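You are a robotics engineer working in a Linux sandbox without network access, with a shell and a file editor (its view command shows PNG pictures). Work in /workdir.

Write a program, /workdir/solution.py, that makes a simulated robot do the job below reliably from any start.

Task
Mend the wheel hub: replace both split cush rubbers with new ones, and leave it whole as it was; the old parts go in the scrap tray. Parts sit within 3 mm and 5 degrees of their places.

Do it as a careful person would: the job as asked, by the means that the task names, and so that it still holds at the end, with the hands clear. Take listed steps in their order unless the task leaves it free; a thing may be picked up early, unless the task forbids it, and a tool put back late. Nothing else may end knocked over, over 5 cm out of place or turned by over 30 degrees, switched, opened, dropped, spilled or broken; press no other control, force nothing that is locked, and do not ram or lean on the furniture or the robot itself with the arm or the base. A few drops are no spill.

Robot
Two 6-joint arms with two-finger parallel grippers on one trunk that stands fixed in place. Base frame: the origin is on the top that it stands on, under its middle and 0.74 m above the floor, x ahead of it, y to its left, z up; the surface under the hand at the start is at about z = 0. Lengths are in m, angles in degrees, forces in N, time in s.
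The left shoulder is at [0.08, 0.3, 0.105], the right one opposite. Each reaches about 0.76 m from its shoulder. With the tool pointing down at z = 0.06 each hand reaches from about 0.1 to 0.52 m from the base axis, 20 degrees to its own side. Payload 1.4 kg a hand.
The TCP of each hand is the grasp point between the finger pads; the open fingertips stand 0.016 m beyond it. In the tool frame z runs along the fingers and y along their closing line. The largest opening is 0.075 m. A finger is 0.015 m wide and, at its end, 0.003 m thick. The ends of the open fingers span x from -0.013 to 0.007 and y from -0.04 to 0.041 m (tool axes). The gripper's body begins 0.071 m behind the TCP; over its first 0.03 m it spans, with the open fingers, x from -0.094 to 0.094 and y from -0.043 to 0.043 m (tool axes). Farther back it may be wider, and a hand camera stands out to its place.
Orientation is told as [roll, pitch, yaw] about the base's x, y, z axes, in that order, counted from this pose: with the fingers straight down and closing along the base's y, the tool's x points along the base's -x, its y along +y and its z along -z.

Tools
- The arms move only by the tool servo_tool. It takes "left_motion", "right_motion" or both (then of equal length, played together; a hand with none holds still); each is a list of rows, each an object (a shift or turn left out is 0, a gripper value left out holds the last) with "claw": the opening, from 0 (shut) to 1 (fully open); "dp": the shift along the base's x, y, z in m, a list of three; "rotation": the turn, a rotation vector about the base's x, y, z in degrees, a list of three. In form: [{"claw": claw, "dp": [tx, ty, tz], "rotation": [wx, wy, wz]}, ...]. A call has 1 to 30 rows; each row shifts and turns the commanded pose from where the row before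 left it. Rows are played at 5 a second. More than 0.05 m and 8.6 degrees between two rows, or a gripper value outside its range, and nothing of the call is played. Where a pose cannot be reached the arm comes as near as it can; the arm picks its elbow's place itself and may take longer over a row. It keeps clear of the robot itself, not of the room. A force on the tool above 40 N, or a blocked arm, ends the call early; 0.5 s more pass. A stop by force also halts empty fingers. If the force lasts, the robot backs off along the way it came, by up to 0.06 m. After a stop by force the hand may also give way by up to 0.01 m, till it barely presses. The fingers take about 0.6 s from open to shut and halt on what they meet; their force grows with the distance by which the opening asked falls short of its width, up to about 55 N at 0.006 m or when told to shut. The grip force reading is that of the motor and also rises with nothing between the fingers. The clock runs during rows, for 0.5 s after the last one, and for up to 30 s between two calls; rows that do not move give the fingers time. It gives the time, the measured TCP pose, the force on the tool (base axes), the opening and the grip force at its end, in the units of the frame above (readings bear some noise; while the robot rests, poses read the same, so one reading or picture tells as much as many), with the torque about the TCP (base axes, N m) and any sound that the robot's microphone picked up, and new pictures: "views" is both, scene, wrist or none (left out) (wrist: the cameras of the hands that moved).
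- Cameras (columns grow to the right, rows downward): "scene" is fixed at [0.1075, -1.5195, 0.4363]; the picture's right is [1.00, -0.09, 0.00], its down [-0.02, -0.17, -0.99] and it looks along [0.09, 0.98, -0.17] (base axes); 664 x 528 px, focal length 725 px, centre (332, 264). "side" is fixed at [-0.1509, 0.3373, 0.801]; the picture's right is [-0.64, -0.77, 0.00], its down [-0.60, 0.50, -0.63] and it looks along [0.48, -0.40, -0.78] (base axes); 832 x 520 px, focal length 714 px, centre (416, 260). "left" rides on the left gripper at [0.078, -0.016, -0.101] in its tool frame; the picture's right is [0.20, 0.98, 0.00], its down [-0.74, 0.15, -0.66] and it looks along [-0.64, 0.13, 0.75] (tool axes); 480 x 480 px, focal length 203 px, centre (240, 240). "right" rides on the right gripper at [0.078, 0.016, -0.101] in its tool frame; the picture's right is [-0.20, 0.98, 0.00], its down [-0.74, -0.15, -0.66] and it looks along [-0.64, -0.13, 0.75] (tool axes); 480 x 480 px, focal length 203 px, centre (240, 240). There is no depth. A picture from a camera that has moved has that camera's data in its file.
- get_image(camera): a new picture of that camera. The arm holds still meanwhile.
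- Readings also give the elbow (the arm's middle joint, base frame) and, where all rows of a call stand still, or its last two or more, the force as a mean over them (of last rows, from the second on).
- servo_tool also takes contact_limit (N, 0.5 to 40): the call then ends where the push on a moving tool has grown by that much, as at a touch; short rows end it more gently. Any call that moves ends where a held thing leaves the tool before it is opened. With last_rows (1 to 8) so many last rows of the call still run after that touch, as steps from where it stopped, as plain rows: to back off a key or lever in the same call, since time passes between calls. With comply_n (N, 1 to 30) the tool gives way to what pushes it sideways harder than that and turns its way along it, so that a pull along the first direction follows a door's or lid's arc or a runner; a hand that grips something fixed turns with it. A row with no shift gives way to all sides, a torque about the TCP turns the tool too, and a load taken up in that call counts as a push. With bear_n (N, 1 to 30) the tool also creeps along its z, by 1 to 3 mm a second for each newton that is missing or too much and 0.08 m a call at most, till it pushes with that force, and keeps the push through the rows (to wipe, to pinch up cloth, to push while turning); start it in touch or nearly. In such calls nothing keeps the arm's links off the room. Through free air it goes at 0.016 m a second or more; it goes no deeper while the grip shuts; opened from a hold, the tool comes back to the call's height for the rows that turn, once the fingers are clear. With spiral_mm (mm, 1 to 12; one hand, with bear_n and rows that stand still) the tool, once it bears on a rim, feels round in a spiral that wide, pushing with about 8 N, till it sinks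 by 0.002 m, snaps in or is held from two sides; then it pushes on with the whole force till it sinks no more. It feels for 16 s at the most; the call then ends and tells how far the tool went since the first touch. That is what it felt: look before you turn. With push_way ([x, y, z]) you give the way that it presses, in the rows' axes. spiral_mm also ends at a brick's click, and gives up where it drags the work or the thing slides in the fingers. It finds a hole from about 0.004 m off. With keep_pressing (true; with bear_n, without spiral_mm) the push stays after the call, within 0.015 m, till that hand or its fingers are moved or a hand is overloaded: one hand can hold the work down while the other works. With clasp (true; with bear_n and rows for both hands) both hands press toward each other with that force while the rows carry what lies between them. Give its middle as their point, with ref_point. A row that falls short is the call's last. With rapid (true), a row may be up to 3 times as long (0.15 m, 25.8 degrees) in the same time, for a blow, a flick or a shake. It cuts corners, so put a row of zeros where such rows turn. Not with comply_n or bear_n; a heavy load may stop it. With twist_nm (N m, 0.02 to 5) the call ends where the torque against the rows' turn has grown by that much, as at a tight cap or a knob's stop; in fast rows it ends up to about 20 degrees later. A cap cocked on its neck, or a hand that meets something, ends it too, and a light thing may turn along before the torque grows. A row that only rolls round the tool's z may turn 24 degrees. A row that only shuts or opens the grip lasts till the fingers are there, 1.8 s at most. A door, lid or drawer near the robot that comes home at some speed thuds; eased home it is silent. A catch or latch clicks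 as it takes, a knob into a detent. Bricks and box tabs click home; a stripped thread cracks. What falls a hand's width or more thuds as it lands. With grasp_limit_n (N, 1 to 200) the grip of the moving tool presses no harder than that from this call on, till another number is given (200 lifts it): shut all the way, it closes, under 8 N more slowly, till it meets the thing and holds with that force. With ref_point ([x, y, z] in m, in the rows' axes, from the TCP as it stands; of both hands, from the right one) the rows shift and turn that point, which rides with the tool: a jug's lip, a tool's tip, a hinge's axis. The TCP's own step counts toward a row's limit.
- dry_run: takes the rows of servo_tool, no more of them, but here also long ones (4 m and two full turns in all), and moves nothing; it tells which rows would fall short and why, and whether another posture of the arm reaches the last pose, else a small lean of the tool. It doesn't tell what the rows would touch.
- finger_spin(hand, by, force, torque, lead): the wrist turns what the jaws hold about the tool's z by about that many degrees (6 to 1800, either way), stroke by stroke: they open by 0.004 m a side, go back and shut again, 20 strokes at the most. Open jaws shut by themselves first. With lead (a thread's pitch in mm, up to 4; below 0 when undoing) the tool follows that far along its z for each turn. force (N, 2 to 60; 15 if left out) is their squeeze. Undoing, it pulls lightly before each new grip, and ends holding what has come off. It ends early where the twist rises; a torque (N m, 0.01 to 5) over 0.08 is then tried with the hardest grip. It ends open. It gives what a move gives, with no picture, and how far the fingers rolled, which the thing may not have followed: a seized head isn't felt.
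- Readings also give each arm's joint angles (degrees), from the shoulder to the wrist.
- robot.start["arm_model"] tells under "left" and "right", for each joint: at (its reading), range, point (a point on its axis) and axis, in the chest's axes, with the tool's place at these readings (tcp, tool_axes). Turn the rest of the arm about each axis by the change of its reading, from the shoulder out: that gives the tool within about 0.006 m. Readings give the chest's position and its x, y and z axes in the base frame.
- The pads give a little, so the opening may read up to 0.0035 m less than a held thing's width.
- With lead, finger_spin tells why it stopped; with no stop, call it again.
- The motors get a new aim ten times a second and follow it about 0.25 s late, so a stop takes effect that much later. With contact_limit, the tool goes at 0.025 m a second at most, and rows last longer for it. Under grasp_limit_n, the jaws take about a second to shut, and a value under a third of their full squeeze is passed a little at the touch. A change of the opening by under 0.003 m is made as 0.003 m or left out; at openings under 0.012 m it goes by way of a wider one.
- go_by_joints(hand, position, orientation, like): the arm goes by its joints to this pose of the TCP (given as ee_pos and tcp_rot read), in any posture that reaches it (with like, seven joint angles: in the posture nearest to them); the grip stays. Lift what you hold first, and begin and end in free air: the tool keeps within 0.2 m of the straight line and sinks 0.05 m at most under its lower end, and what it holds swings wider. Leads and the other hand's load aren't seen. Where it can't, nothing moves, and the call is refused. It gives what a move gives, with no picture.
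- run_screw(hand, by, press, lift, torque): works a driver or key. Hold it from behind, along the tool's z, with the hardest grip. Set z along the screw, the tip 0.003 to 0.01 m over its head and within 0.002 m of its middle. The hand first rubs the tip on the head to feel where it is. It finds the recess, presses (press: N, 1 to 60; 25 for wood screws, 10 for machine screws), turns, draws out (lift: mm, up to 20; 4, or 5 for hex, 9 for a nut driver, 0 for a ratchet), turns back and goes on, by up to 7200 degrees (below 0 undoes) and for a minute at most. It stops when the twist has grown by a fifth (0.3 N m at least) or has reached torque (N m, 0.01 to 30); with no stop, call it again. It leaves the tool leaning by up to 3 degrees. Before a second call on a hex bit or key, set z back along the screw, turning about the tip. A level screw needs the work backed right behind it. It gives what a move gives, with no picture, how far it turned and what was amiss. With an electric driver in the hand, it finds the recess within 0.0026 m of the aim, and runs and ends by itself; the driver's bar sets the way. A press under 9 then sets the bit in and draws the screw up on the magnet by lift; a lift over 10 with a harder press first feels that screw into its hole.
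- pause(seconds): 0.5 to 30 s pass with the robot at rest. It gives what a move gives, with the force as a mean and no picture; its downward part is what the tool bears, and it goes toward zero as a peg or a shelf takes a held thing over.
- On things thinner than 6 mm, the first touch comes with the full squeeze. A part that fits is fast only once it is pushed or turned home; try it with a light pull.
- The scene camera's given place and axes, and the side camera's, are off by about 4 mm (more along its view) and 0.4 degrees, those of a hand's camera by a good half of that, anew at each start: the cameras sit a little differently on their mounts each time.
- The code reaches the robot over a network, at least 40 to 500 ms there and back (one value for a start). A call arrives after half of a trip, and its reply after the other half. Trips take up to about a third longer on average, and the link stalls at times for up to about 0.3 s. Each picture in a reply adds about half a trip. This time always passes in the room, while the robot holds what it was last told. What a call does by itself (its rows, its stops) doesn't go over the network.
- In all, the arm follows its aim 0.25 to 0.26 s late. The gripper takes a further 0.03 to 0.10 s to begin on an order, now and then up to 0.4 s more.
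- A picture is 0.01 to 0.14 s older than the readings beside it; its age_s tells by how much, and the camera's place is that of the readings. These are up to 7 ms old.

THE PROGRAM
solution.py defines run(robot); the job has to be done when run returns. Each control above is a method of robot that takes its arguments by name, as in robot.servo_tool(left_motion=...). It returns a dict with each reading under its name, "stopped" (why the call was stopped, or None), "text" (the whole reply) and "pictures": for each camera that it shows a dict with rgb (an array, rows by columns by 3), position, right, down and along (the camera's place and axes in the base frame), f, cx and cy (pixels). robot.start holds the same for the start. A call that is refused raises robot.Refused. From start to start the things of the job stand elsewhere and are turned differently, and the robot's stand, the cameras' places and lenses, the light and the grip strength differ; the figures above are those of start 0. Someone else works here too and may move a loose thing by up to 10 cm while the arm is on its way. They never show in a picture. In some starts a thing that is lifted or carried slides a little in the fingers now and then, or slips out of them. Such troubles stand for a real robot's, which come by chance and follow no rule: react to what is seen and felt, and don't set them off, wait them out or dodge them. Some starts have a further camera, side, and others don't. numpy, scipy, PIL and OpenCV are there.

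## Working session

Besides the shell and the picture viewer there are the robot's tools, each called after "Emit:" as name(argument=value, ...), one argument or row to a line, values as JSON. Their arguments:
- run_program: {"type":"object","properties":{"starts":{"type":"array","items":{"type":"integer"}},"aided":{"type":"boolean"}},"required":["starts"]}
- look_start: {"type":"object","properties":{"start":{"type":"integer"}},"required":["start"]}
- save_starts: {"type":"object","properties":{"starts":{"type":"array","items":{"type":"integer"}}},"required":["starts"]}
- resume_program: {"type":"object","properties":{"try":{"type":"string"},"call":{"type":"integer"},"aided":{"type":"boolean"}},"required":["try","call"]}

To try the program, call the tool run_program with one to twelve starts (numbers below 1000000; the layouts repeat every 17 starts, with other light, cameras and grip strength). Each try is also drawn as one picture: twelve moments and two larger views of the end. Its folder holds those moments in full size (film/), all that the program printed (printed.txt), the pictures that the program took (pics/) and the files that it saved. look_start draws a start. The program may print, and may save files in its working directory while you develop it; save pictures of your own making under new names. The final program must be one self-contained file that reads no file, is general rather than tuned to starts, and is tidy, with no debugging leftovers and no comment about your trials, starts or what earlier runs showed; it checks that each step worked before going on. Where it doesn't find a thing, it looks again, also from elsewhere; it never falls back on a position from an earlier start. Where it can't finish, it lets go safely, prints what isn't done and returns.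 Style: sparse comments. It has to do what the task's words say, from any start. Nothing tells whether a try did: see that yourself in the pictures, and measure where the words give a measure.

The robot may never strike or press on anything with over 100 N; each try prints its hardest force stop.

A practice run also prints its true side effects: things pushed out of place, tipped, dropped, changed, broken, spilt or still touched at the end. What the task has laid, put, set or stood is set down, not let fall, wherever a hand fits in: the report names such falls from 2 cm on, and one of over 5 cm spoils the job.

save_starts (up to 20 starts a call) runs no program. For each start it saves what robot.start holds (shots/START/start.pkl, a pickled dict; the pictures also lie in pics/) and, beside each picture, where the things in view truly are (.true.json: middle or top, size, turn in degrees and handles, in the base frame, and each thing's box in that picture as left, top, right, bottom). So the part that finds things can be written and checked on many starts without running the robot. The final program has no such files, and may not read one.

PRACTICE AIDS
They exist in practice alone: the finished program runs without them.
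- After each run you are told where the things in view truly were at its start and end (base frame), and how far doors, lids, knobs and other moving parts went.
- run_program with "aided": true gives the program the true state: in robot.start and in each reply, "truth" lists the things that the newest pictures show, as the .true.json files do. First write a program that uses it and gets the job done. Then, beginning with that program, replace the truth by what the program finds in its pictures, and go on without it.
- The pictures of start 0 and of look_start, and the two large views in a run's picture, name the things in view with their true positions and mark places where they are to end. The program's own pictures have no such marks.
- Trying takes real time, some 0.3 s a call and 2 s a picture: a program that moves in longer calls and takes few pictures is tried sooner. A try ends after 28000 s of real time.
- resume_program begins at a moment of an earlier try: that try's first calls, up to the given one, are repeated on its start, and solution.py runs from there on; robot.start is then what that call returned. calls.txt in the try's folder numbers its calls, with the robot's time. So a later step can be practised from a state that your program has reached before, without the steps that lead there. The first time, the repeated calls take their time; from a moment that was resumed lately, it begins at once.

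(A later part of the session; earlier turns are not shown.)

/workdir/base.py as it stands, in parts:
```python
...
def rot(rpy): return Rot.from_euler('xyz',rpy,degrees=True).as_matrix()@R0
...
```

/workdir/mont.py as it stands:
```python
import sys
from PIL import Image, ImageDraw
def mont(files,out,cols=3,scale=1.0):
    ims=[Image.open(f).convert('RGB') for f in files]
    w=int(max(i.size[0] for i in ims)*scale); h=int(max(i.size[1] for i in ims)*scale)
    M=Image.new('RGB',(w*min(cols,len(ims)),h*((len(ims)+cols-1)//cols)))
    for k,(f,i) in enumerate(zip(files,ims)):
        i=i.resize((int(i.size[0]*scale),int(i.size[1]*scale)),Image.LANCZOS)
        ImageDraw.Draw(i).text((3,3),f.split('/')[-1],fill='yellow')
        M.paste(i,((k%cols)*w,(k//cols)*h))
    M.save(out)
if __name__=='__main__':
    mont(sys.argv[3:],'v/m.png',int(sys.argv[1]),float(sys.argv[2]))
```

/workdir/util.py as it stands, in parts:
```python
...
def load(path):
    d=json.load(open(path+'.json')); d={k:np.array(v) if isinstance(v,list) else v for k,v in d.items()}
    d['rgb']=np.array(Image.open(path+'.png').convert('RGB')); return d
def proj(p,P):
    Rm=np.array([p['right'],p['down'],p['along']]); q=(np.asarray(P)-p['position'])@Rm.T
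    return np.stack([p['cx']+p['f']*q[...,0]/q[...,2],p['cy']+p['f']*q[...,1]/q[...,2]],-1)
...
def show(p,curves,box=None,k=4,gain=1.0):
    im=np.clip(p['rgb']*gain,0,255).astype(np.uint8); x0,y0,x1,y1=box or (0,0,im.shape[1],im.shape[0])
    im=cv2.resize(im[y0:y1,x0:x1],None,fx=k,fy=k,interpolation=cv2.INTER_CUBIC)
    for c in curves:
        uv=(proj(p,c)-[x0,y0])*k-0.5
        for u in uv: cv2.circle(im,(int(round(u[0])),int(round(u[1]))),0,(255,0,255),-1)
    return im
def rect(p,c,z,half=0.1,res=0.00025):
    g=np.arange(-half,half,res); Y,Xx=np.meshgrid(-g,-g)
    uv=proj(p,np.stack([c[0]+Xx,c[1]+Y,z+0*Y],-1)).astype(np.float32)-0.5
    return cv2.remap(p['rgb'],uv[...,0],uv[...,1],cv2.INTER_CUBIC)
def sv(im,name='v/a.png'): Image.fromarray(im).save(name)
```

View /workdir/v/a.png

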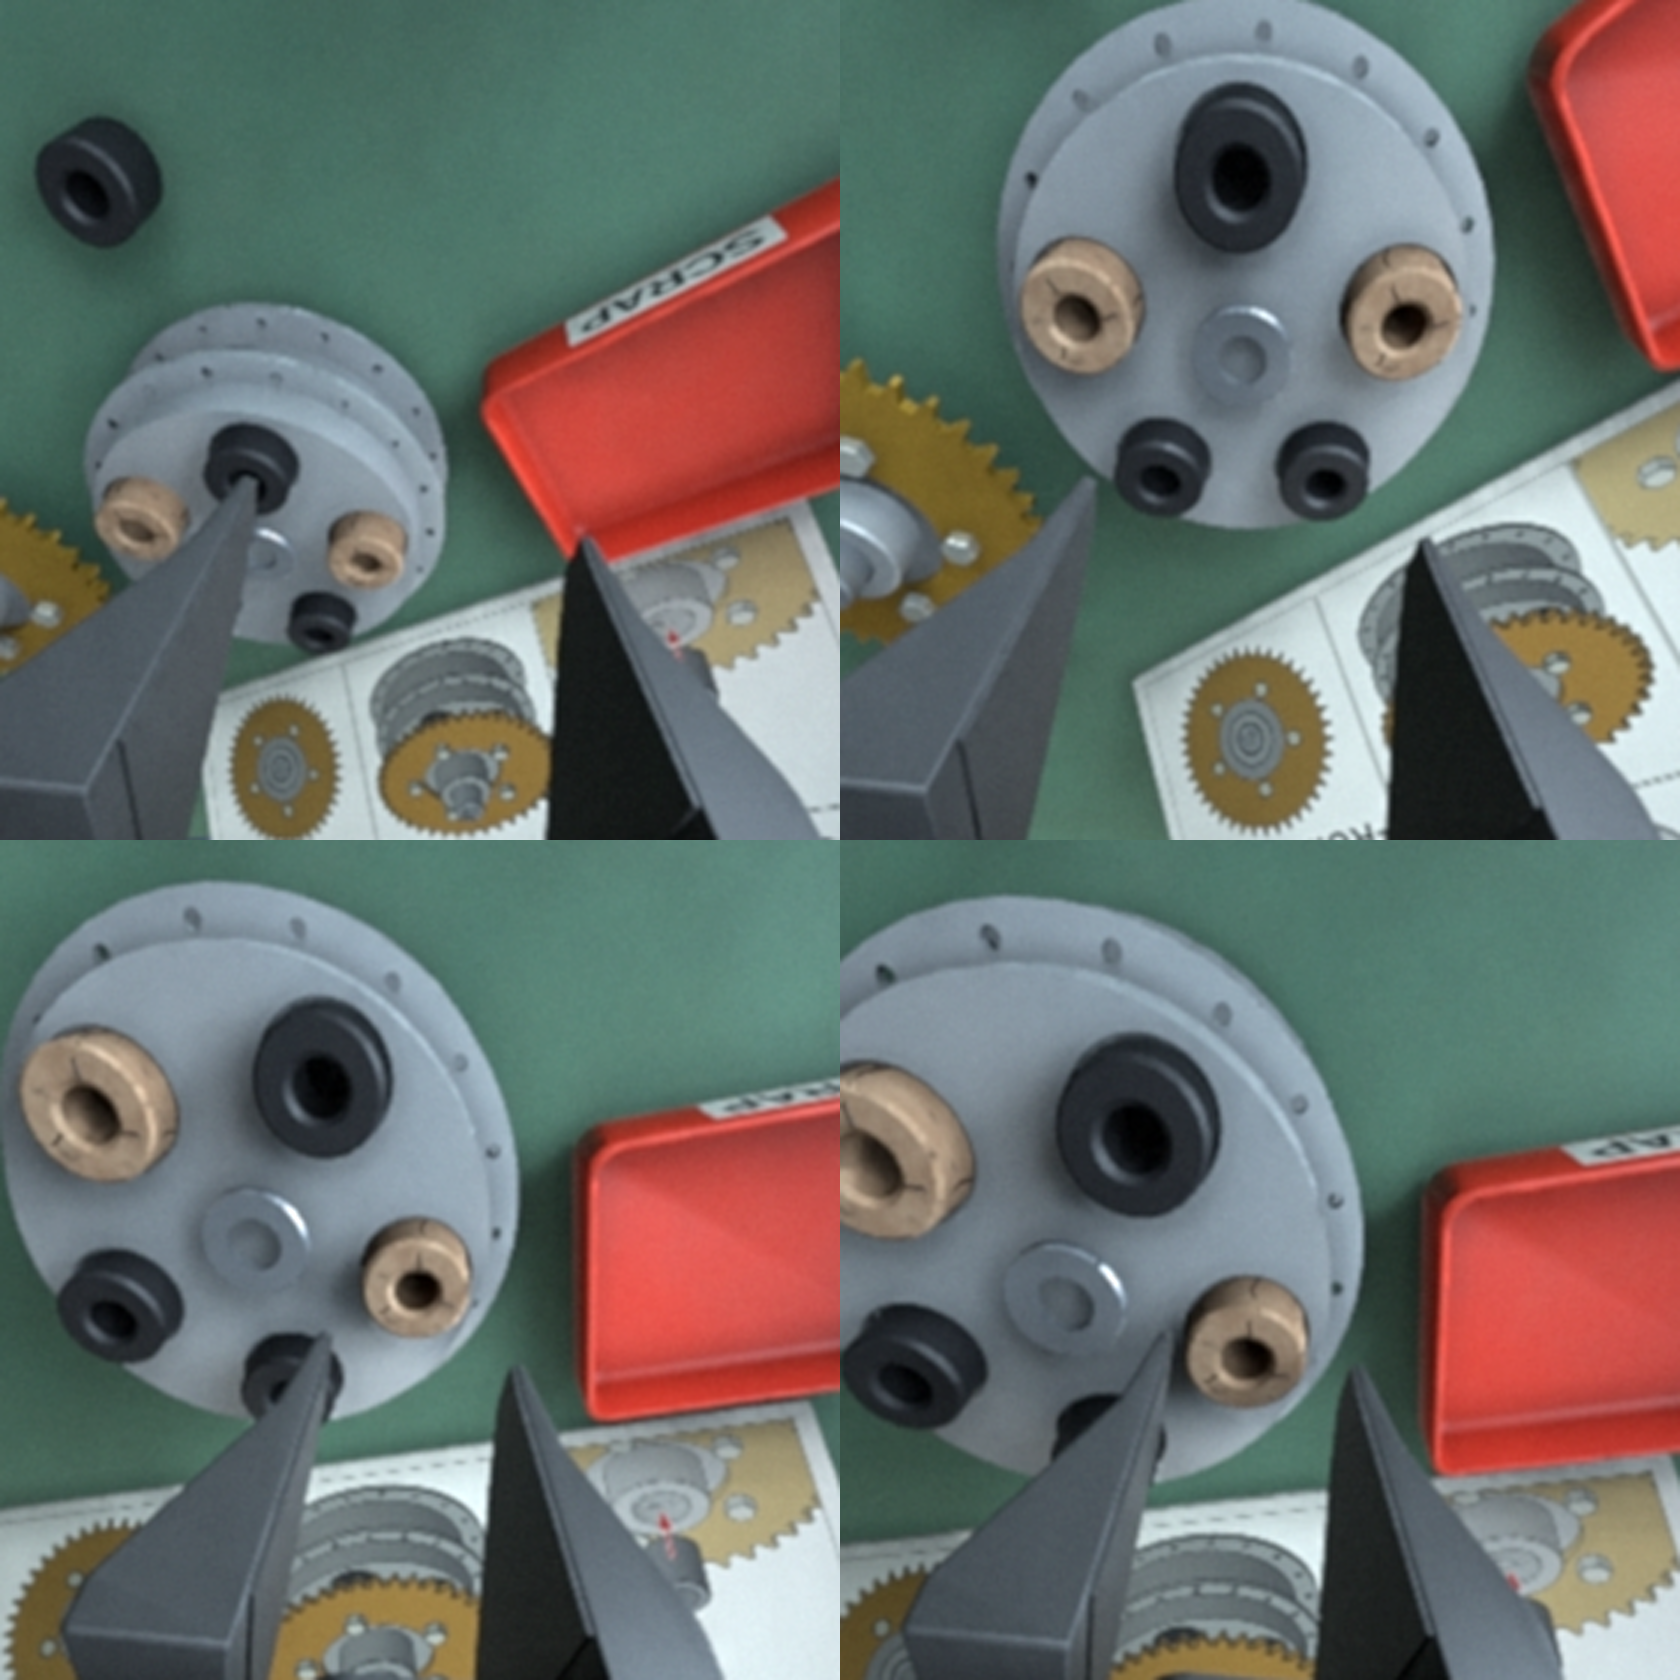

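```bash
cd /workdir
python3 - <<'E'
from util import *
p=load('runs/003_start0/pics/007_left'); a=rect(p,(0.31,0),0.09,0.1,0.00022)
p=load('shots/2/pics/000_side'); b=rect(p,(0.31,-0.05),0.09,0.1,0.00022)
sv(np.hstack([a,b]))
p=load('runs/004_start0/pics/043_scene'); a=show(p,[],(290,290,420,420),7,1.5)
p=load('runs/003_start0/pics/023_right'); b=show(p,[],(255,130,437,312),5,2.0)
sv(np.hstack([a,b[::-1,::-1]]),'v/b.png')
E
```

```text
(no output)
```

View /workdir/v/a.png

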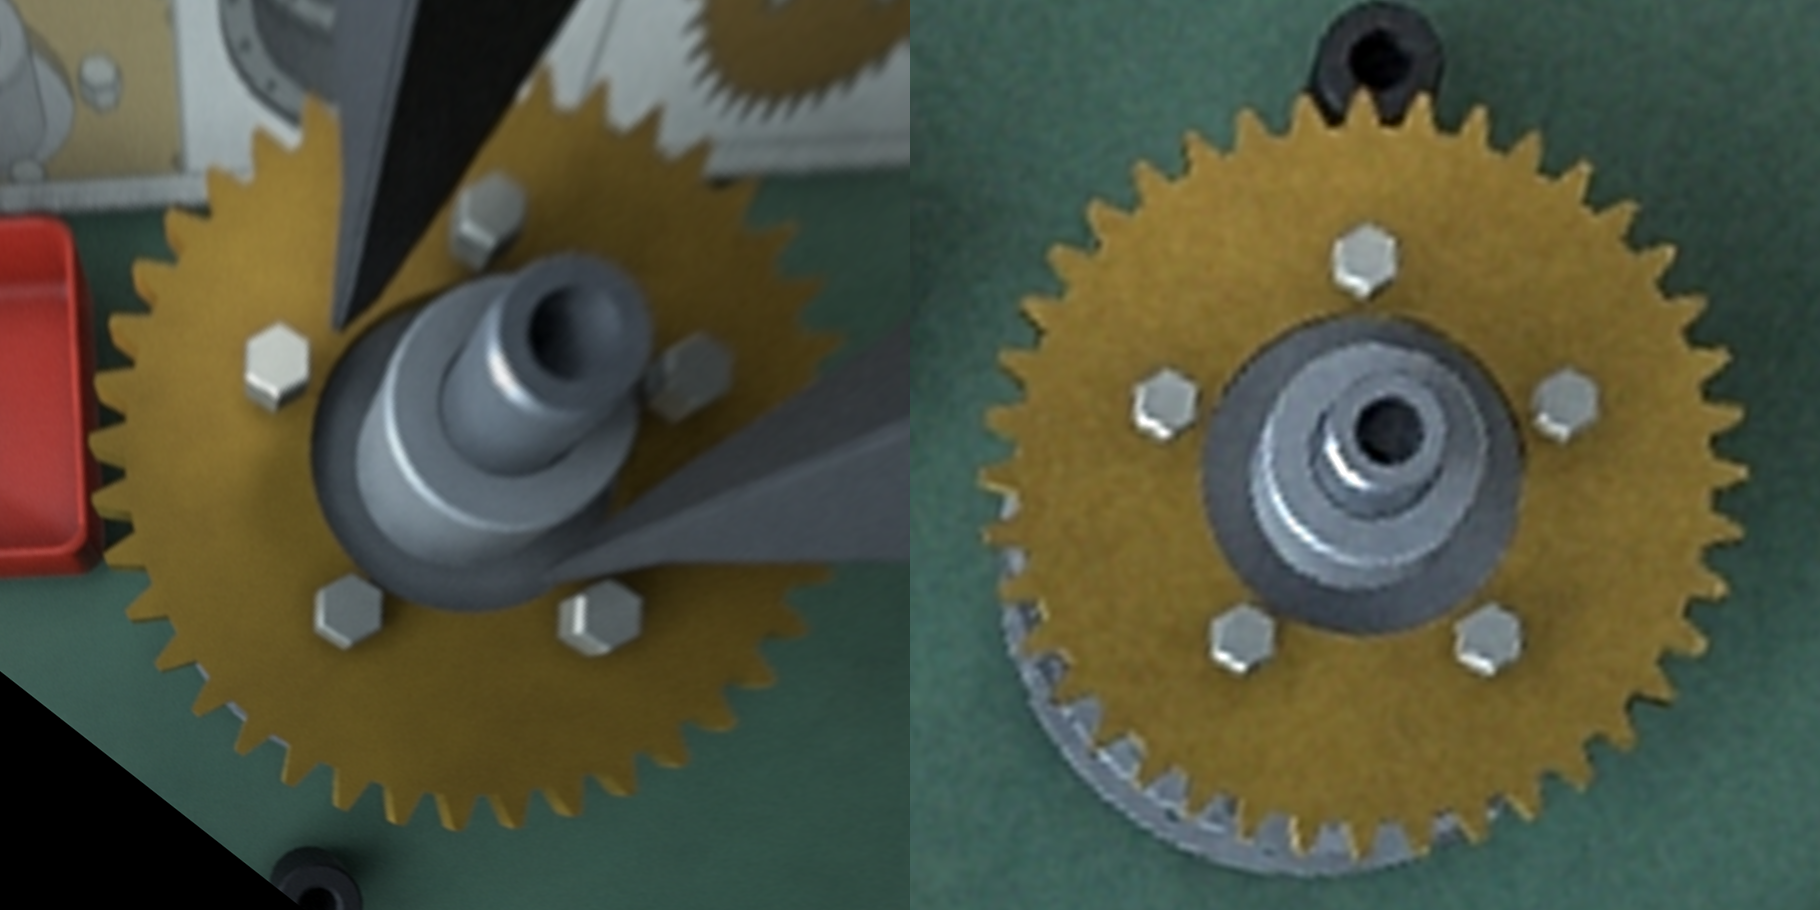

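View /workdir/v/b.png

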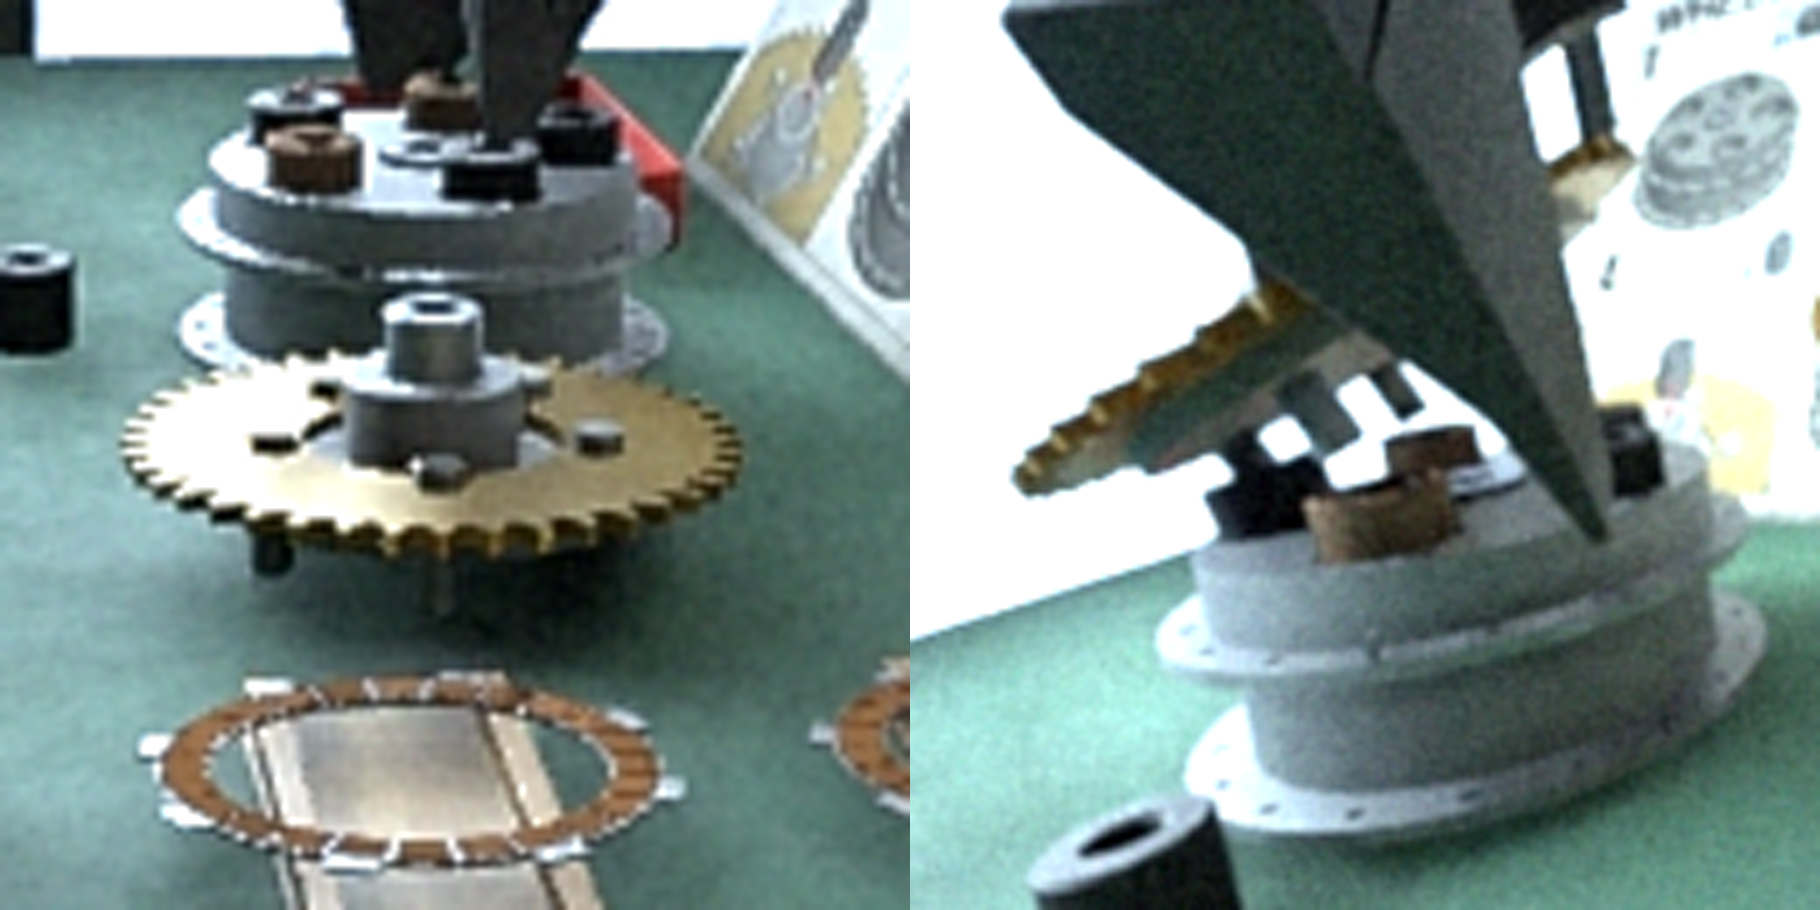

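```bash
cd /workdir; cat > vis.py <<'E'
import numpy as np, cv2
from scipy.spatial.transform import Rotation
Z=np.array([0.,0,1])
def pose(p=(0,0,0),R=None):
    T=np.eye(4); T[:3,3]=p
    if R is not None: T[:3,:3]=R
    return T
def turn(v): return Rotation.from_rotvec(v).as_matrix()
def apply(T,P): return np.asarray(P)@T[:3,:3].T+T[:3,3]
inv=np.linalg.inv
def unit(v): return v/np.maximum(np.linalg.norm(v,axis=-1,keepdims=True),1e-12)
def polar(r,a,z): return np.stack(np.broadcast_arrays(r*np.cos(a),r*np.sin(a),z),-1).astype(float)

D=dict(plate=0.09,thick=0.005,tip=0.0845,root=0.077,wt=0.1,wr=0.3,hole=0.036,bolt_r=0.0068,bolt_z=0.095,pcd=0.046,boss=0.024,
       rub=0.015,rub_z=0.075,bore=0.006,bore_z=0.075,pocket=0.0155,rim=0.066,rim_z=0.066,fl=0.076,fl_z=0.047,fl_z0=0.044,foot_z=0.003,foot_z0=0.0,tan_r=0.015,bossz=0.1075,sp=0.013,spz=0.1255)
WARM=np.array([1.,0,-1]); LIGHT=np.array([.5,.5,.5]); GREY=np.array([1.,-1,1])

class View:
    def __init__(s,pic,mask=None):
        s.rgb=pic['rgb']; s.img=cv2.GaussianBlur(pic['rgb'].astype(np.float32),(0,0),0.6)
        U,_,V=np.linalg.svd(np.array([pic['right'],pic['down'],pic['along']]).T)
        s.T=pose(pic['position'],U@V); s.f=float(pic['f']); s.c=np.array([pic['cx'],pic['cy']])-0.5
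        s.free=np.ones(s.img.shape[:2],np.float32) if mask is None else mask
    def project(s,P):
        q=apply(inv(s.T),P); return s.c+s.f*q[...,:2]/np.maximum(q[...,2:],1e-4)
    def sample(s,img,uv):
        uv=np.clip(uv,-1e4,1e4).astype(np.float32); flat=uv.ndim==2
        out=cv2.remap(img,uv[None] if flat else uv,None,cv2.INTER_LINEAR)
        return out[0] if flat else out

def hidden(P,eye,solids):
    d=eye-P; out=np.zeros(len(P),bool)
    for x,y,r,z0,z1 in solids:
        a=np.maximum((z0-P[:,2])/d[:,2],0); b=np.minimum((z1-P[:,2])/d[:,2],1)
        o=P[:,:2]-(x,y); t=np.clip(-(o*d[:,:2]).sum(1)/np.maximum((d[:,:2]**2).sum(1),1e-12),a,np.maximum(a,b))
        out|=(b>a+1e-4)&(np.linalg.norm(o+t[:,None]*d[:,:2],axis=1)<r)
    return out
def rim(eye,xy,r,z_far,z_near,colour,n,solids=(),r_near=None,side=None):
    a=np.arange(n)*2*np.pi/n; out=polar(1,a,0); c=np.array([xy[0],xy[1],0])
    near=((eye-c-r*out)*out).sum(1)>0
    P=c+polar(np.where(near,r_near or r,r),a,np.where(near,z_near,z_far))
    ok=~hidden(P,eye,solids)
    if side is not None: ok&=near==side
    return np.hstack([P,np.cross(Z,out),np.tile(colour,(n,1)),ok[:,None]])
def pockets(): return polar(D['pcd'],np.arange(5)*2*np.pi/5,0)
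def tooth_r(a):
    ph=np.abs((a*40/(2*np.pi)+.5)%1-.5); return np.interp(ph,[D['wt'],D['wr']],[D['tip'],D['root']])
def carrier_edges(eye):
    step=2*np.pi/40
    a=((np.arange(40)[:,None]+[-D['wr'],-D['wt'],D['wt'],D['wr']])*step).ravel()
    V=polar(np.tile([D['root'],D['tip'],D['tip'],D['root']],40),a,D['plate'])
    E=np.roll(V,-1,0)-V; k=np.arange(160)%4!=1
    P=(V+E/2)[k]; t=unit(E)[k]; out=np.cross(t,Z)
    P[:,2]-=D['thick']*(((eye-P)*out).sum(1)>0)
    ok=np.ones(len(P),bool); Q=P+0.0012*out
    for z in D['plate']-D['thick']*np.array([0,.5,1]):
        q=Q+(eye-Q)*((z-Q[:,2])/(eye[2]-Q[:,2]))[:,None]
        ok&=np.hypot(q[:,0],q[:,1])>tooth_r(np.arctan2(q[:,1],q[:,0]))
    tower=[(0,0,D['boss']+.002,.08,.109),(0,0,.015,.1,.127)]
    bolts=[(x,y,.0085,.08,D['bolt_z']) for x,y,_ in pockets()]
    ok&=~hidden(P,eye,tower)
    rows=[np.hstack([P,t,np.tile(WARM,(len(P),1)),ok[:,None]]),
          rim(eye,(0,0),D['hole'],D['plate']-D['thick'],D['plate'],-WARM,40,tower+bolts)]
    rows+=[rim(eye,c,D['bolt_r'],D['bolt_z'],D['plate'],-WARM,12,tower) for c in pockets()]
    return np.vstack(rows)
def hub_edges(eye,kinds):
    rubs=[(x,y,.0165,.06,.077) for (x,y,_),k in zip(pockets(),kinds) if k!='empty']
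    top=[(0,0,D['rim']+.001,.04,.066)]; flange=[(0,0,D['fl']+.001,.04,.048)]
    rows=[]
    for c,k in zip(pockets(),kinds):
        others=[s for s in rubs if np.hypot(s[0]-c[0],s[1]-c[1])>.01]
        if k=='good': rows+=[rim(eye,c,D['rub'],D['rub_z'],.066,-LIGHT,28,others,r_near=D['pocket'])]
        if k=='split': rows+=[rim(eye,c,D['tan_r'],D['rub_z'],.066,WARM,28,others),rim(eye,c,D['bore'],D['bore_z'],D['bore_z'],-LIGHT,10)]
        if k=='empty': rows+=[rim(eye,c,D['pocket'],.066,.066,-LIGHT,28,others,side=True)]
    far=rim(eye,(0,0),D['rim'],D['rim_z'],D['rim_z'],GREY,72,rubs,side=False)
    q=far[:,:3]+(far[:,:3]-eye)*((far[:,2]-D['fl_z'])/(eye[2]-far[:,2]))[:,None]
    far[:,9]*=np.hypot(q[:,0],q[:,1])>D['fl']+.002
    up=rim(eye,(0,0),D['fl'],D['fl_z'],D['fl_z0'],GREY,72,rubs+top)
    q=up[:,:3]+(up[:,:3]-eye)*((up[:,2]-D['foot_z'])/(eye[2]-up[:,2]))[:,None]
    up[:,9]*=np.hypot(q[:,0],q[:,1])>D['fl']+.002
    rows+=[far,up,rim(eye,(0,0),D['fl'],D['foot_z'],D['foot_z0'],GREY,72,top+flange)]
    return np.vstack(rows)

def match(view,T,E,reach):
    P=apply(T,E[:,:3]); uv=view.project(P)
    t=unit(view.project(apply(T,E[:,:3]+1e-4*E[:,3:6]))-uv); n=np.stack([-t[:,1],t[:,0]],1)
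    s=np.arange(-reach-1,reach+1.01,.5); grid=uv[:,None]+s[:,None]*n[:,None]
    prof=(view.sample(view.img,grid)*E[:,None,6:9]).sum(2)
    clear=view.sample(view.free,grid)>.99
    g=(prof[:,:-2]-prof[:,2:]); s=s[1:-1]
    peak=(g[:,1:-1]>=g[:,:-2])&(g[:,1:-1]>=g[:,2:])&clear[:,:-4]&clear[:,4:]
    score=np.where(peak,g[:,1:-1]*np.exp(-.5*(s[1:-1]/reach)**2),0)
    k=score.argmax(1)+1; i=np.arange(len(k))
    a,b,c=g[i,k-1],g[i,k],g[i,k+1]
    off=s[k]+.25*np.clip((a-c)/np.minimum(a-2*b+c,-1e-6),-1,1)
    seen=(E[:,9]>0)&clear[:,clear.shape[1]//2]
    w=np.clip((score.max(1)-3)/9,0,1)*seen
    return uv+off[:,None]*n,n,w,seen
def track(view,T,edges,reaches=(6,4,3,2,2),tilt=.1,pivot=(0,0,.07)):
    T0=T.copy(); pivot=np.array(pivot)
    for reach in reaches:
        E=edges(apply(inv(T),view.T[:3,3])); goal,n,w,seen=match(view,T,E,reach)
        for _ in range(4):
            P=apply(T,E[:,:3]); q=apply(inv(view.T),P); c=apply(T,pivot)
            r=((goal-view.project(P))*n).sum(1)
            g=(np.column_stack([n,-(n*q[:,:2]).sum(1)/q[:,2]])*view.f/q[:,2:])@view.T[:3,:3].T
            J=np.hstack([g,np.cross(P-c,g)]); k=w/(1+(r/(.25*reach))**2)**2
            lam=np.r_[np.full(3,.03**-2),np.full(3,tilt**-2)]*.5
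            back=np.r_[apply(T0,pivot)-c,Rotation.from_matrix(T0[:3,:3]@T[:3,:3].T).as_rotvec()]
            H=J.T@(J*k[:,None])+np.diag(lam); d=np.linalg.solve(H,J.T@(k*r)+lam*back)
            T=pose(c+d[:3],turn(d[3:]))@pose(-c)@T
    return T,((w>.3)&(np.abs(r)<1)).sum()/max(seen.sum(),1),(E,goal,n,k,seen,r)
E
cat > fitdim.py <<'E'
from util import *
import vis; from vis import *
from scipy.optimize import least_squares
def gmask(side):
    m=np.ones((480,480),np.float32); m[330:]=0; return m
def draw(v,T,dbg,box,k=3):
    E,goal,n,w,seen,r=dbg; x0,y0,x1,y1=box
    im=cv2.resize(np.clip(v.rgb[y0:y1,x0:x1]*1.3,0,255).astype(np.uint8),None,fx=k,fy=k,interpolation=cv2.INTER_CUBIC)
    uv=(v.project(apply(T,E[:,:3]))+.5-[x0,y0])*k-.5
    for u,s,ww in zip(uv,seen,w):
        if s: cv2.circle(im,(int(round(u[0])),int(round(u[1]))),1,(0,255,0) if ww>.3 else (255,0,255),-1)
    return im
def joint(items,names):
    for it in range(4):
        data=[]
        for I in items:
            I['T'],I['q'],I['dbg']=track(I['v'],I['T'],I['e'],(3,2,2)); data.append(I['dbg'])
        def res(x):
            for nme,val in zip(names,x): D[nme]=val
            out=[]
            for j,(I,(E,goal,n,k,seen,r)) in enumerate(zip(items,data)):
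                d=x[len(names)+6*j:][:6]; T=I['T']@pose(d[:3],turn(d[3:]))
                E2=I['e'](apply(inv(I['T']),I['v'].T[:3,3]))
                out.append(np.sqrt(k)*((goal-I['v'].project(apply(T,E2[:,:3])))*n).sum(1))
            out.append((x[:len(names)]-x0[:len(names)])*20)
            return np.concatenate(out)
        x0=np.r_[[D[n] for n in names],np.zeros(6*len(items))]
        s=least_squares(res,x0,loss='soft_l1',f_scale=.4,x_scale='jac',max_nfev=8); res(s.x)
        for j,I in enumerate(items):
            d=s.x[len(names)+6*j:][:6]; I['T']=I['T']@pose(d[:3],turn(d[3:]))
    print({n:round(float(D[n]),5) for n in names},np.sqrt(np.mean(s.fun**2)))
    for I in items: print(I['f'],round(I['q'],2),np.round(I['T'][:3,3]+I['T'][:3,2]*.08,4),np.round(Rotation.from_matrix(I['T'][:3,:3]).as_rotvec(degrees=True),2))
if __name__=='__main__':
    items=[]
    for f in ['002_start0/pics/049_left','002_start0/pics/050_left','002_start0/pics/051_left','002_start0/pics/055_left','003_start0/pics/006_left','003_start0/pics/007_left','004_start0/pics/003_right','004_start0/pics/004_right']:
        v=View(load('runs/'+f),gmask(0)); T,q,dbg=track(v,pose((.31,0,0)),carrier_edges,(8,8,6,4,3,2))
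        items.append(dict(v=v,T=T,e=carrier_edges,f=f))
    joint(items,['thick','tip','root','wt','wr','hole','bolt_r','bolt_z'])
    ims=[draw(I['v'],I['T'],I['dbg'],b) for I,b in ((items[1],(0,50,260,290)),(items[6],(110,40,370,280)))]
    kinds=['good','split','good','split','good']; items=[]
    for f in ['038','040','041','042']:
        v=View(load(f'runs/004_start0/pics/{f}_left'),gmask(0)); e=lambda eye:hub_edges(eye,kinds); T,q,dbg=track(v,pose((.31,0,0)),e,(8,8,6,4,3,2))
        items.append(dict(v=v,T=T,e=e,f=f))
    joint(items,['rub','rub_z','bore','bore_z','pocket','rim','fl_z','fl_z0','foot_z0','tan_r'])
    ims+=[draw(I['v'],I['T'],I['dbg'],b) for I,b in ((items[0],(80,50,340,290)),(items[3],(60,20,320,260)))]
    sv(np.vstack([np.hstack(ims[:2]),np.hstack(ims[2:])]))
E
time python3 fitdim.py
```

```text
{'thick': 0.00548, 'tip': 0.08372, 'root': 0.07653, 'wt': 0.09991, 'wr': 0.29991, 'hole': 0.03593, 'bolt_r': 0.00693, 'bolt_z': 0.09638} 0.12312693624606179
002_start0/pics/049_left 0.85 [0.3091 0.0026 0.0735] [ 0.58 -1.15 -1.1 ]
002_start0/pics/050_left 0.84 [0.3113 0.0005 0.0768] [ 0.35 -1.15 -1.24]
002_start0/pics/051_left 0.79 [ 0.3125 -0.0037  0.0812] [-0.33 -0.89 -1.36]
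002_start0/pics/055_left 0.67 [ 0.3117 -0.0047  0.08  ] [-0.47 -1.29 -1.61]
003_start0/pics/006_left 0.86 [ 0.3125 -0.0026  0.0799] [-0.04 -1.04 -1.31]
003_start0/pics/007_left 0.81 [ 0.3115 -0.0039  0.0801] [-0.13 -1.12 -1.57]
004_start0/pics/003_right 0.24 [ 0.309  -0.0013  0.0848] [-3.08 -1.69 -1.08]
004_start0/pics/004_right 0.23 [ 0.3082 -0.001   0.0834] [-2.21 -0.93 -0.88]
{'rub': 0.01489, 'rub_z': 0.07848, 'bore': 0.00625, 'bore_z': 0.07794, 'pocket': 0.01609, 'rim': 0.06622, 'fl_z': 0.04827, 'fl_z0': 0.04278, 'foot_z0': 0.0077, 'tan_r': 0.01497} 0.10960135673182679
038 0.84 [ 0.3135 -0.0025  0.0765] [-0.16 -1.36 -0.72]
040 0.9 [ 0.3127 -0.0039  0.0759] [-0.23 -1.19 -1.27]
041 0.87 [ 0.3117 -0.0013  0.0752] [-0.01 -1.21 -1.13]
042 0.81 [ 0.3114 -0.0018  0.0749] [ 0.04 -1.27 -1.1 ]
real	0m20.053s
user	0m21.552s
sys	0m0.269s
```

View /workdir/v/a.png

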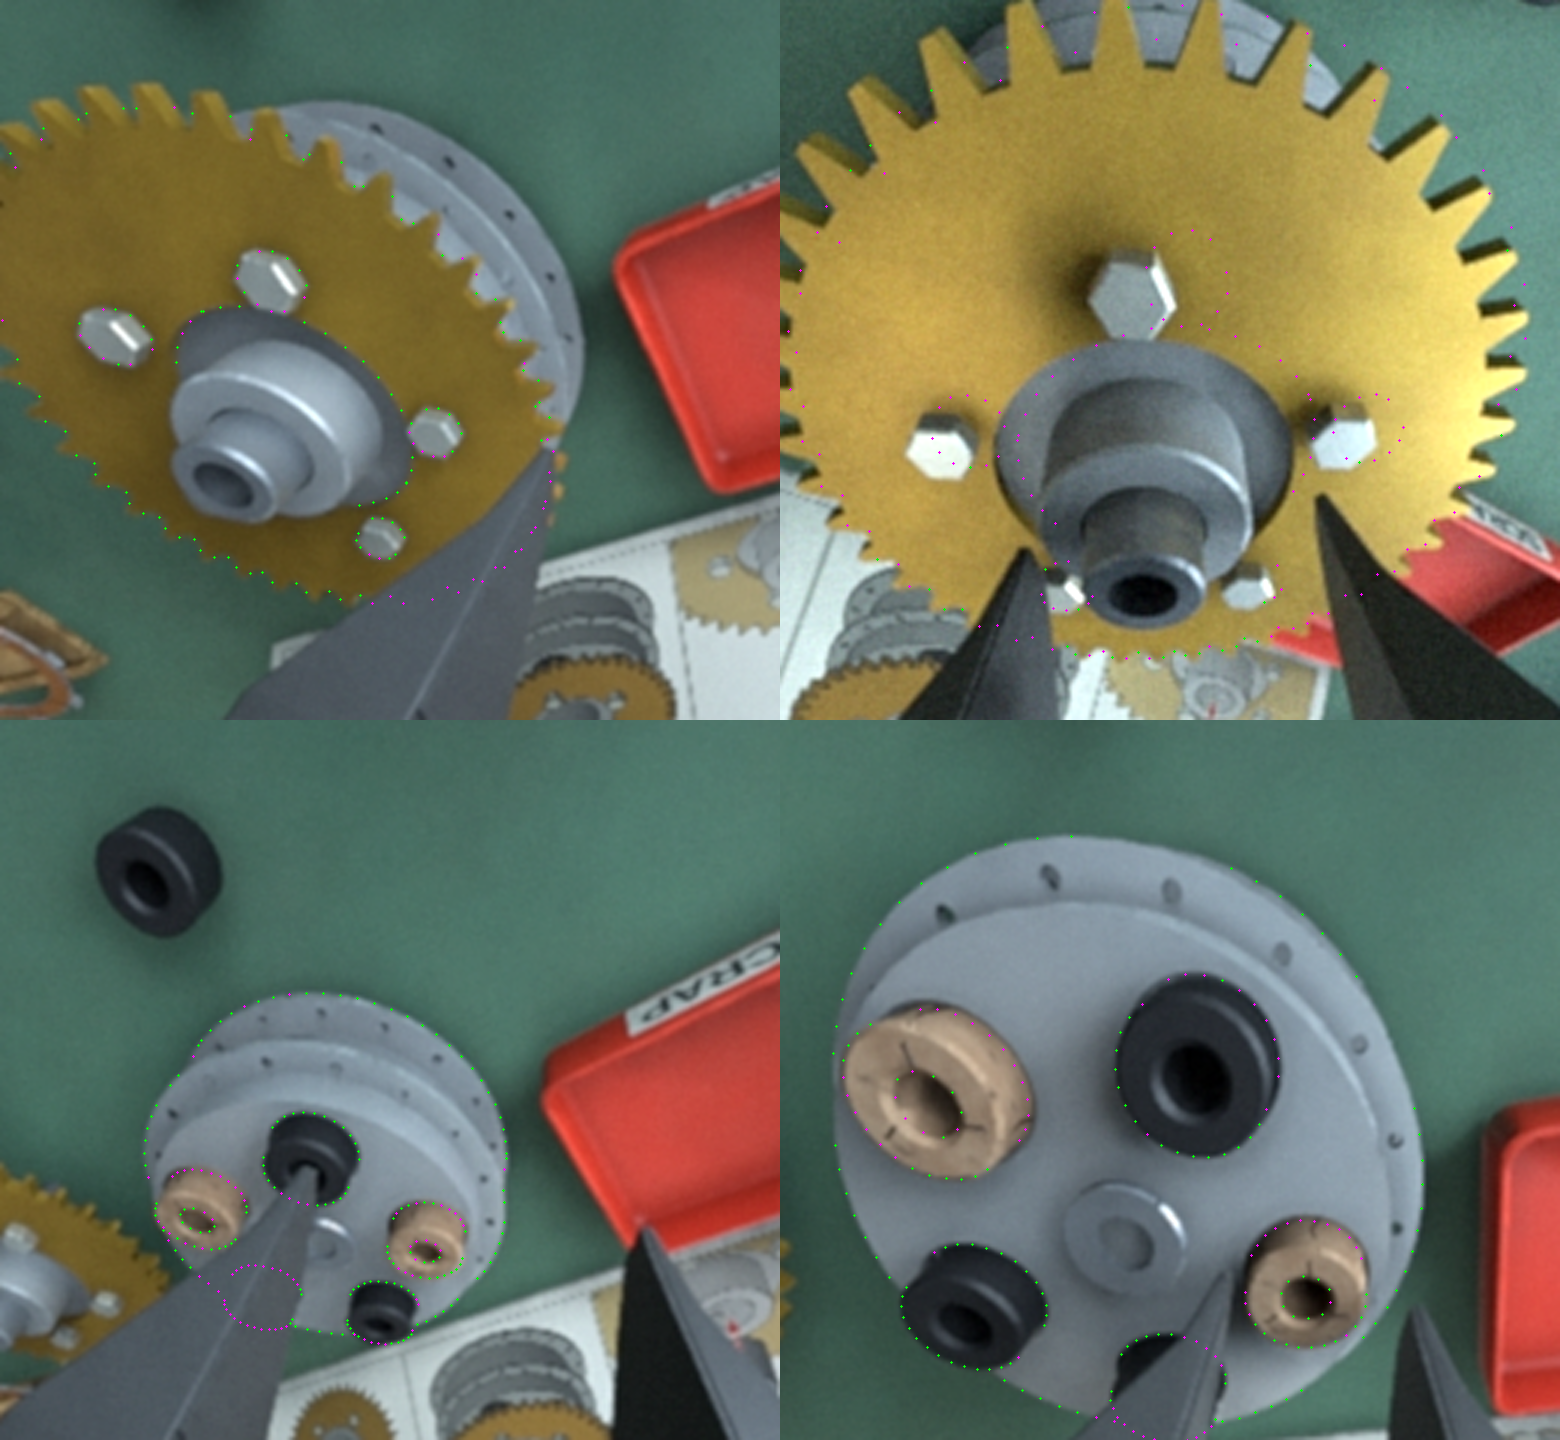

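```bash
cd /workdir; python3 - <<'E'
from util import *
from vis import *
from scipy.optimize import least_squares
from base import rot
# fit simple kinematic constants to readings
rows=[]
for r in ['002','003','004']:
    for tag,h,rep in pickle.load(open(f'runs/{r}_start0/log.pkl','rb')):
        rows.append((h,np.radians(rep[h+'_joint angles']),np.array(rep[h+'_ee_pos']),rot(rep[h+'_tcp_rot']),np.array(rep[h+'_elbow'])))
def fk(h,q,k):
    s=1 if h=='left' else -1
    L1,L2,off,L3,ox,L4,bx,sx,sz=k
    A=turn(Z*-s*q[0]); Y=np.array([0,1.,0]); X=np.array([1.,0,0])
    p=np.array([bx,s*.3,0])+A@[sx,0,sz]; A=A@turn(Y*q[1]); e=p+A@[0,0,L1]; A=A@turn(Y*q[3])
    p4=e+A@[-off,0,L2]; A=A@turn(Y*q[4]); w=p4+A@[0,0,L3]
    A=A@turn(-X*s*(q[5]-np.pi/2))@turn(-Z*s*q[6])
    return w+A@[ox,0,L4],A,e
def res(k):
    o=[]
    for h,q,p,R,e in rows:
        a,A,ee=fk(h,q,k); o+=[a-p,(ee-e)*.3]
    return np.concatenate(o)
s=least_squares(res,[.264,.245,.06,.074,.0437,.1665,.06,.02,.105]); print(s.x.round(4),s.fun.std(),abs(s.fun).max())
print(max(np.degrees(np.linalg.norm(Rotation.from_matrix(fk(h,q,s.x)[1]@R.T).as_rotvec())) for h,q,p,R,e in rows))
ims=[]
for st,cam,box in ((3,'scene',(380,100,660,480)),(7,'scene',(230,30,650,410)),(9,'scene',(130,0,320,200))):
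    d=pickle.load(open(f'shots/{st}/start.pkl','rb')); p=d['pictures'][cam]; v=View(p)
    h='left' if st==9 else 'right'; s_=1 if h=='left' else -1
    T=pose(d[h+'_ee_pos'],rot(d[h+'_tcp_rot'])); w=.0375
    S=[]
    for y in (-1,1):
        S+=[(-.002,y*(w+.003),.009,.008),(-.005,y*(w+.006),-.01,.012),(-.012,y*(w+.01),-.033,.018),(-.02,y*(w+.012),-.058,.02),(-.06,y*(w+.012),-.06,.02),(-.025,y*.03,-.085,.023),(-.063,y*.03,-.085,.023)]
    S+=[(-.044,0,-.12,.034),(-.044,0,-.165,.036),(-.095,0,-.17,.04),(-.044,0,-.24,.042),(.08,-s_*.016,-.105,.018),(.045,-s_*.01,-.118,.012),(.01,0,-.128,.012)]
    S=np.array(S); k=760/(box[3]-box[1])
    im=cv2.resize(np.clip(255*(p['rgb'][box[1]:box[3],box[0]:box[2]]/255)**.6,0,255).astype(np.uint8),None,fx=k,fy=k,interpolation=cv2.INTER_CUBIC)
    for P,r in zip(apply(T,S[:,:3]),S[:,3]):
        u=(v.project(P)-box[:2])*k; cv2.circle(im,(int(u[0]),int(u[1])),int(k*v.f*r/apply(inv(v.T),P)[2]),(255,0,255),1)
    ims.append(im[:760])
sv(np.hstack(ims))
E
```

```text
[0.264  0.2452 0.0601 0.0763 0.0442 0.164  0.0599 0.02   0.1051] 0.00015438871077344906 0.0005230836878619693
0.17164417735448428
```

View /workdir/v/a.png

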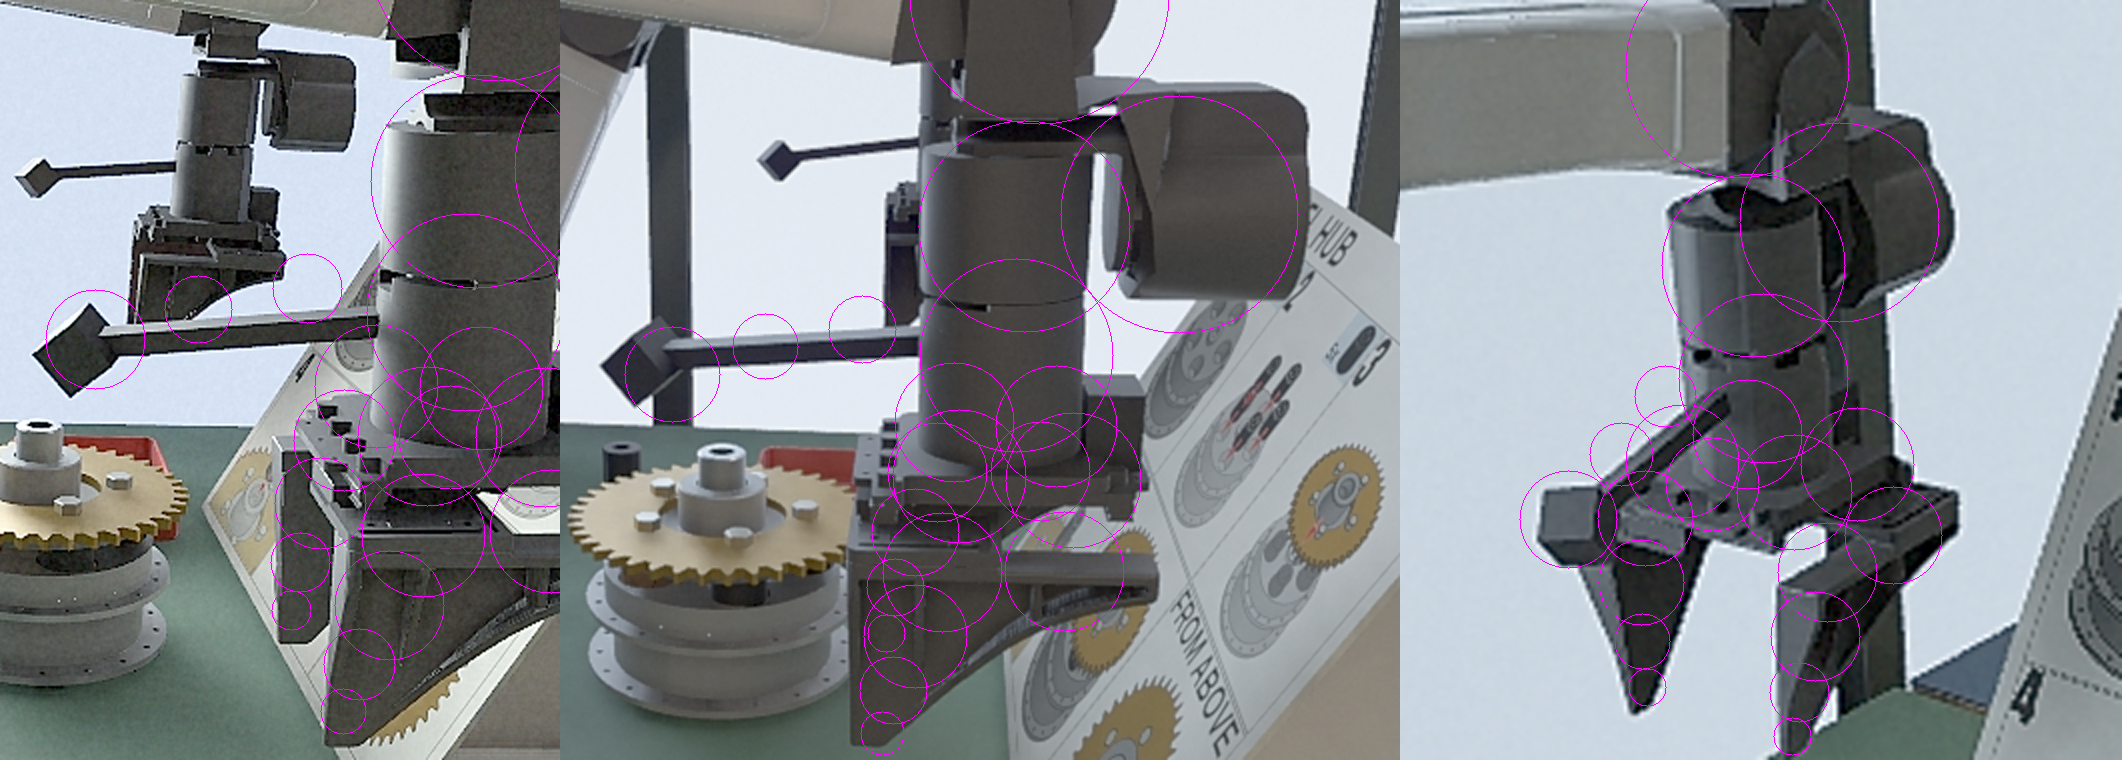

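```bash
cd /workdir
python3 - <<'E'
from util import *
from vis import *
def truth(s):
    th={}
    for c in ['scene','side','left','right']:
        try: d=json.load(open(f'shots/{s}/pics/000_{c}.true.json'))
        except: continue
        for t in d['things']:
            if 'centre' in t: th[(t['name'],tuple(t['centre']))]=t
    return list(th.values())
np.set_printoptions(precision=2,suppress=True,linewidth=200)
ims=[]
for s in range(17):
    d=pickle.load(open(f'shots/{s}/start.pkl','rb')); th=truth(s)
    hub=[t for t in th if t['name']=='wheel hub'][0]['centre']
    for cam in ('scene','side'):
        v=View(d['pictures'][cam])
        def col(P):
            c=np.median(v.sample(v.img,v.project(np.array(P))),0)+4; return f"{c[1]:4.0f} {np.log(c[0]/c[1]):5.2f} {np.log(c[2]/c[1]):5.2f}"
        a=np.linspace(0,6.28,30)
        rub=[t['centre'] for t in th if t['name']=='cush rubber' and t['centre'][2]<.02]
        if s%2==0: print(s,cam[:2],'gold',col(polar(.065,a,.09)+[hub[0],hub[1],0]),'| table',col(polar(.03,a,0)+[hub[0]-.12,hub[1]-.08,0]),'| rub',col(polar(.008,a,0)+rub[0]))
    if s in (2,4,13):
        L=[t for t in th if t['name']=='wheel hub leaflet'][0]; T=pose([*L['centre'][:2],0],turn(Z*np.radians(L['yaw']+90)))
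        P=apply(T,[[-.0965,.21,0],[-.0965,-.21,0],[.035,-.21,.265],[.035,.21,.265]])
        v=View(d['pictures']['scene' if s!=2 else 'side']); im=v.rgb.copy(); cv2.polylines(im,[v.project(P).astype(np.int32)],True,(255,0,255)); ims.append(im[:520,-664:])
sv(np.hstack(ims))
E
```

```text
0 sc gold   82  0.05 -0.25 | table  125 -0.27 -0.01 | rub  114 -0.26 -0.01
0 si gold   99  0.19 -0.81 | table   96 -0.38 -0.14 | rub   37 -0.08  0.08
2 sc gold  137  0.05 -0.24 | table  130 -0.32  0.04 | rub   16 -0.23  0.06
2 si gold  105  0.16 -0.75 | table  101 -0.40 -0.08 | rub   41  0.01  0.07
4 sc gold  194 -0.03 -0.11 | table   98 -0.26  0.01 | rub   16 -0.09 -0.06
4 si gold  111  0.17 -0.73 | table   86 -0.38 -0.10 | rub   32 -0.06  0.03
6 sc gold  200  0.10 -0.60 | table  162 -0.37 -0.14 | rub   45 -0.18 -0.03
6 si gold  121  0.17 -0.76 | table  119 -0.39 -0.11 | rub   43 -0.10  0.06
8 sc gold   85  0.20 -0.63 | table   71 -0.36 -0.08 | rub   14 -0.22  0.08
8 si gold  149  0.03 -0.18 | table   80 -0.29  0.01 | rub   23 -0.08 -0.03
10 sc gold   82  0.11 -0.42 | table   64 -0.34 -0.12 | rub   29  0.14 -0.35
10 si gold   91  0.23 -0.78 | table   60 -0.34 -0.18 | rub   39 -0.11 -0.02
12 sc gold  125  0.16 -0.60 | table  117 -0.34 -0.10 | rub   20 -0.27 -0.00
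12 si gold   83  0.14 -0.60 | table   84 -0.40 -0.06 | rub   30 -0.16  0.19
14 sc gold   99  0.13 -0.53 | table   86 -0.41 -0.05 | rub   40 -0.16  0.15
14 si gold   89  0.08 -0.26 | table   84 -0.40 -0.10 | rub   31 -0.17  0.10
16 sc gold  110  0.17 -0.73 | table   96 -0.38 -0.06 | rub   28 -0.20  0.00
16 si gold  104  0.07 -0.65 | table   80 -0.15 -0.72 | rub  102  0.02  0.02
```

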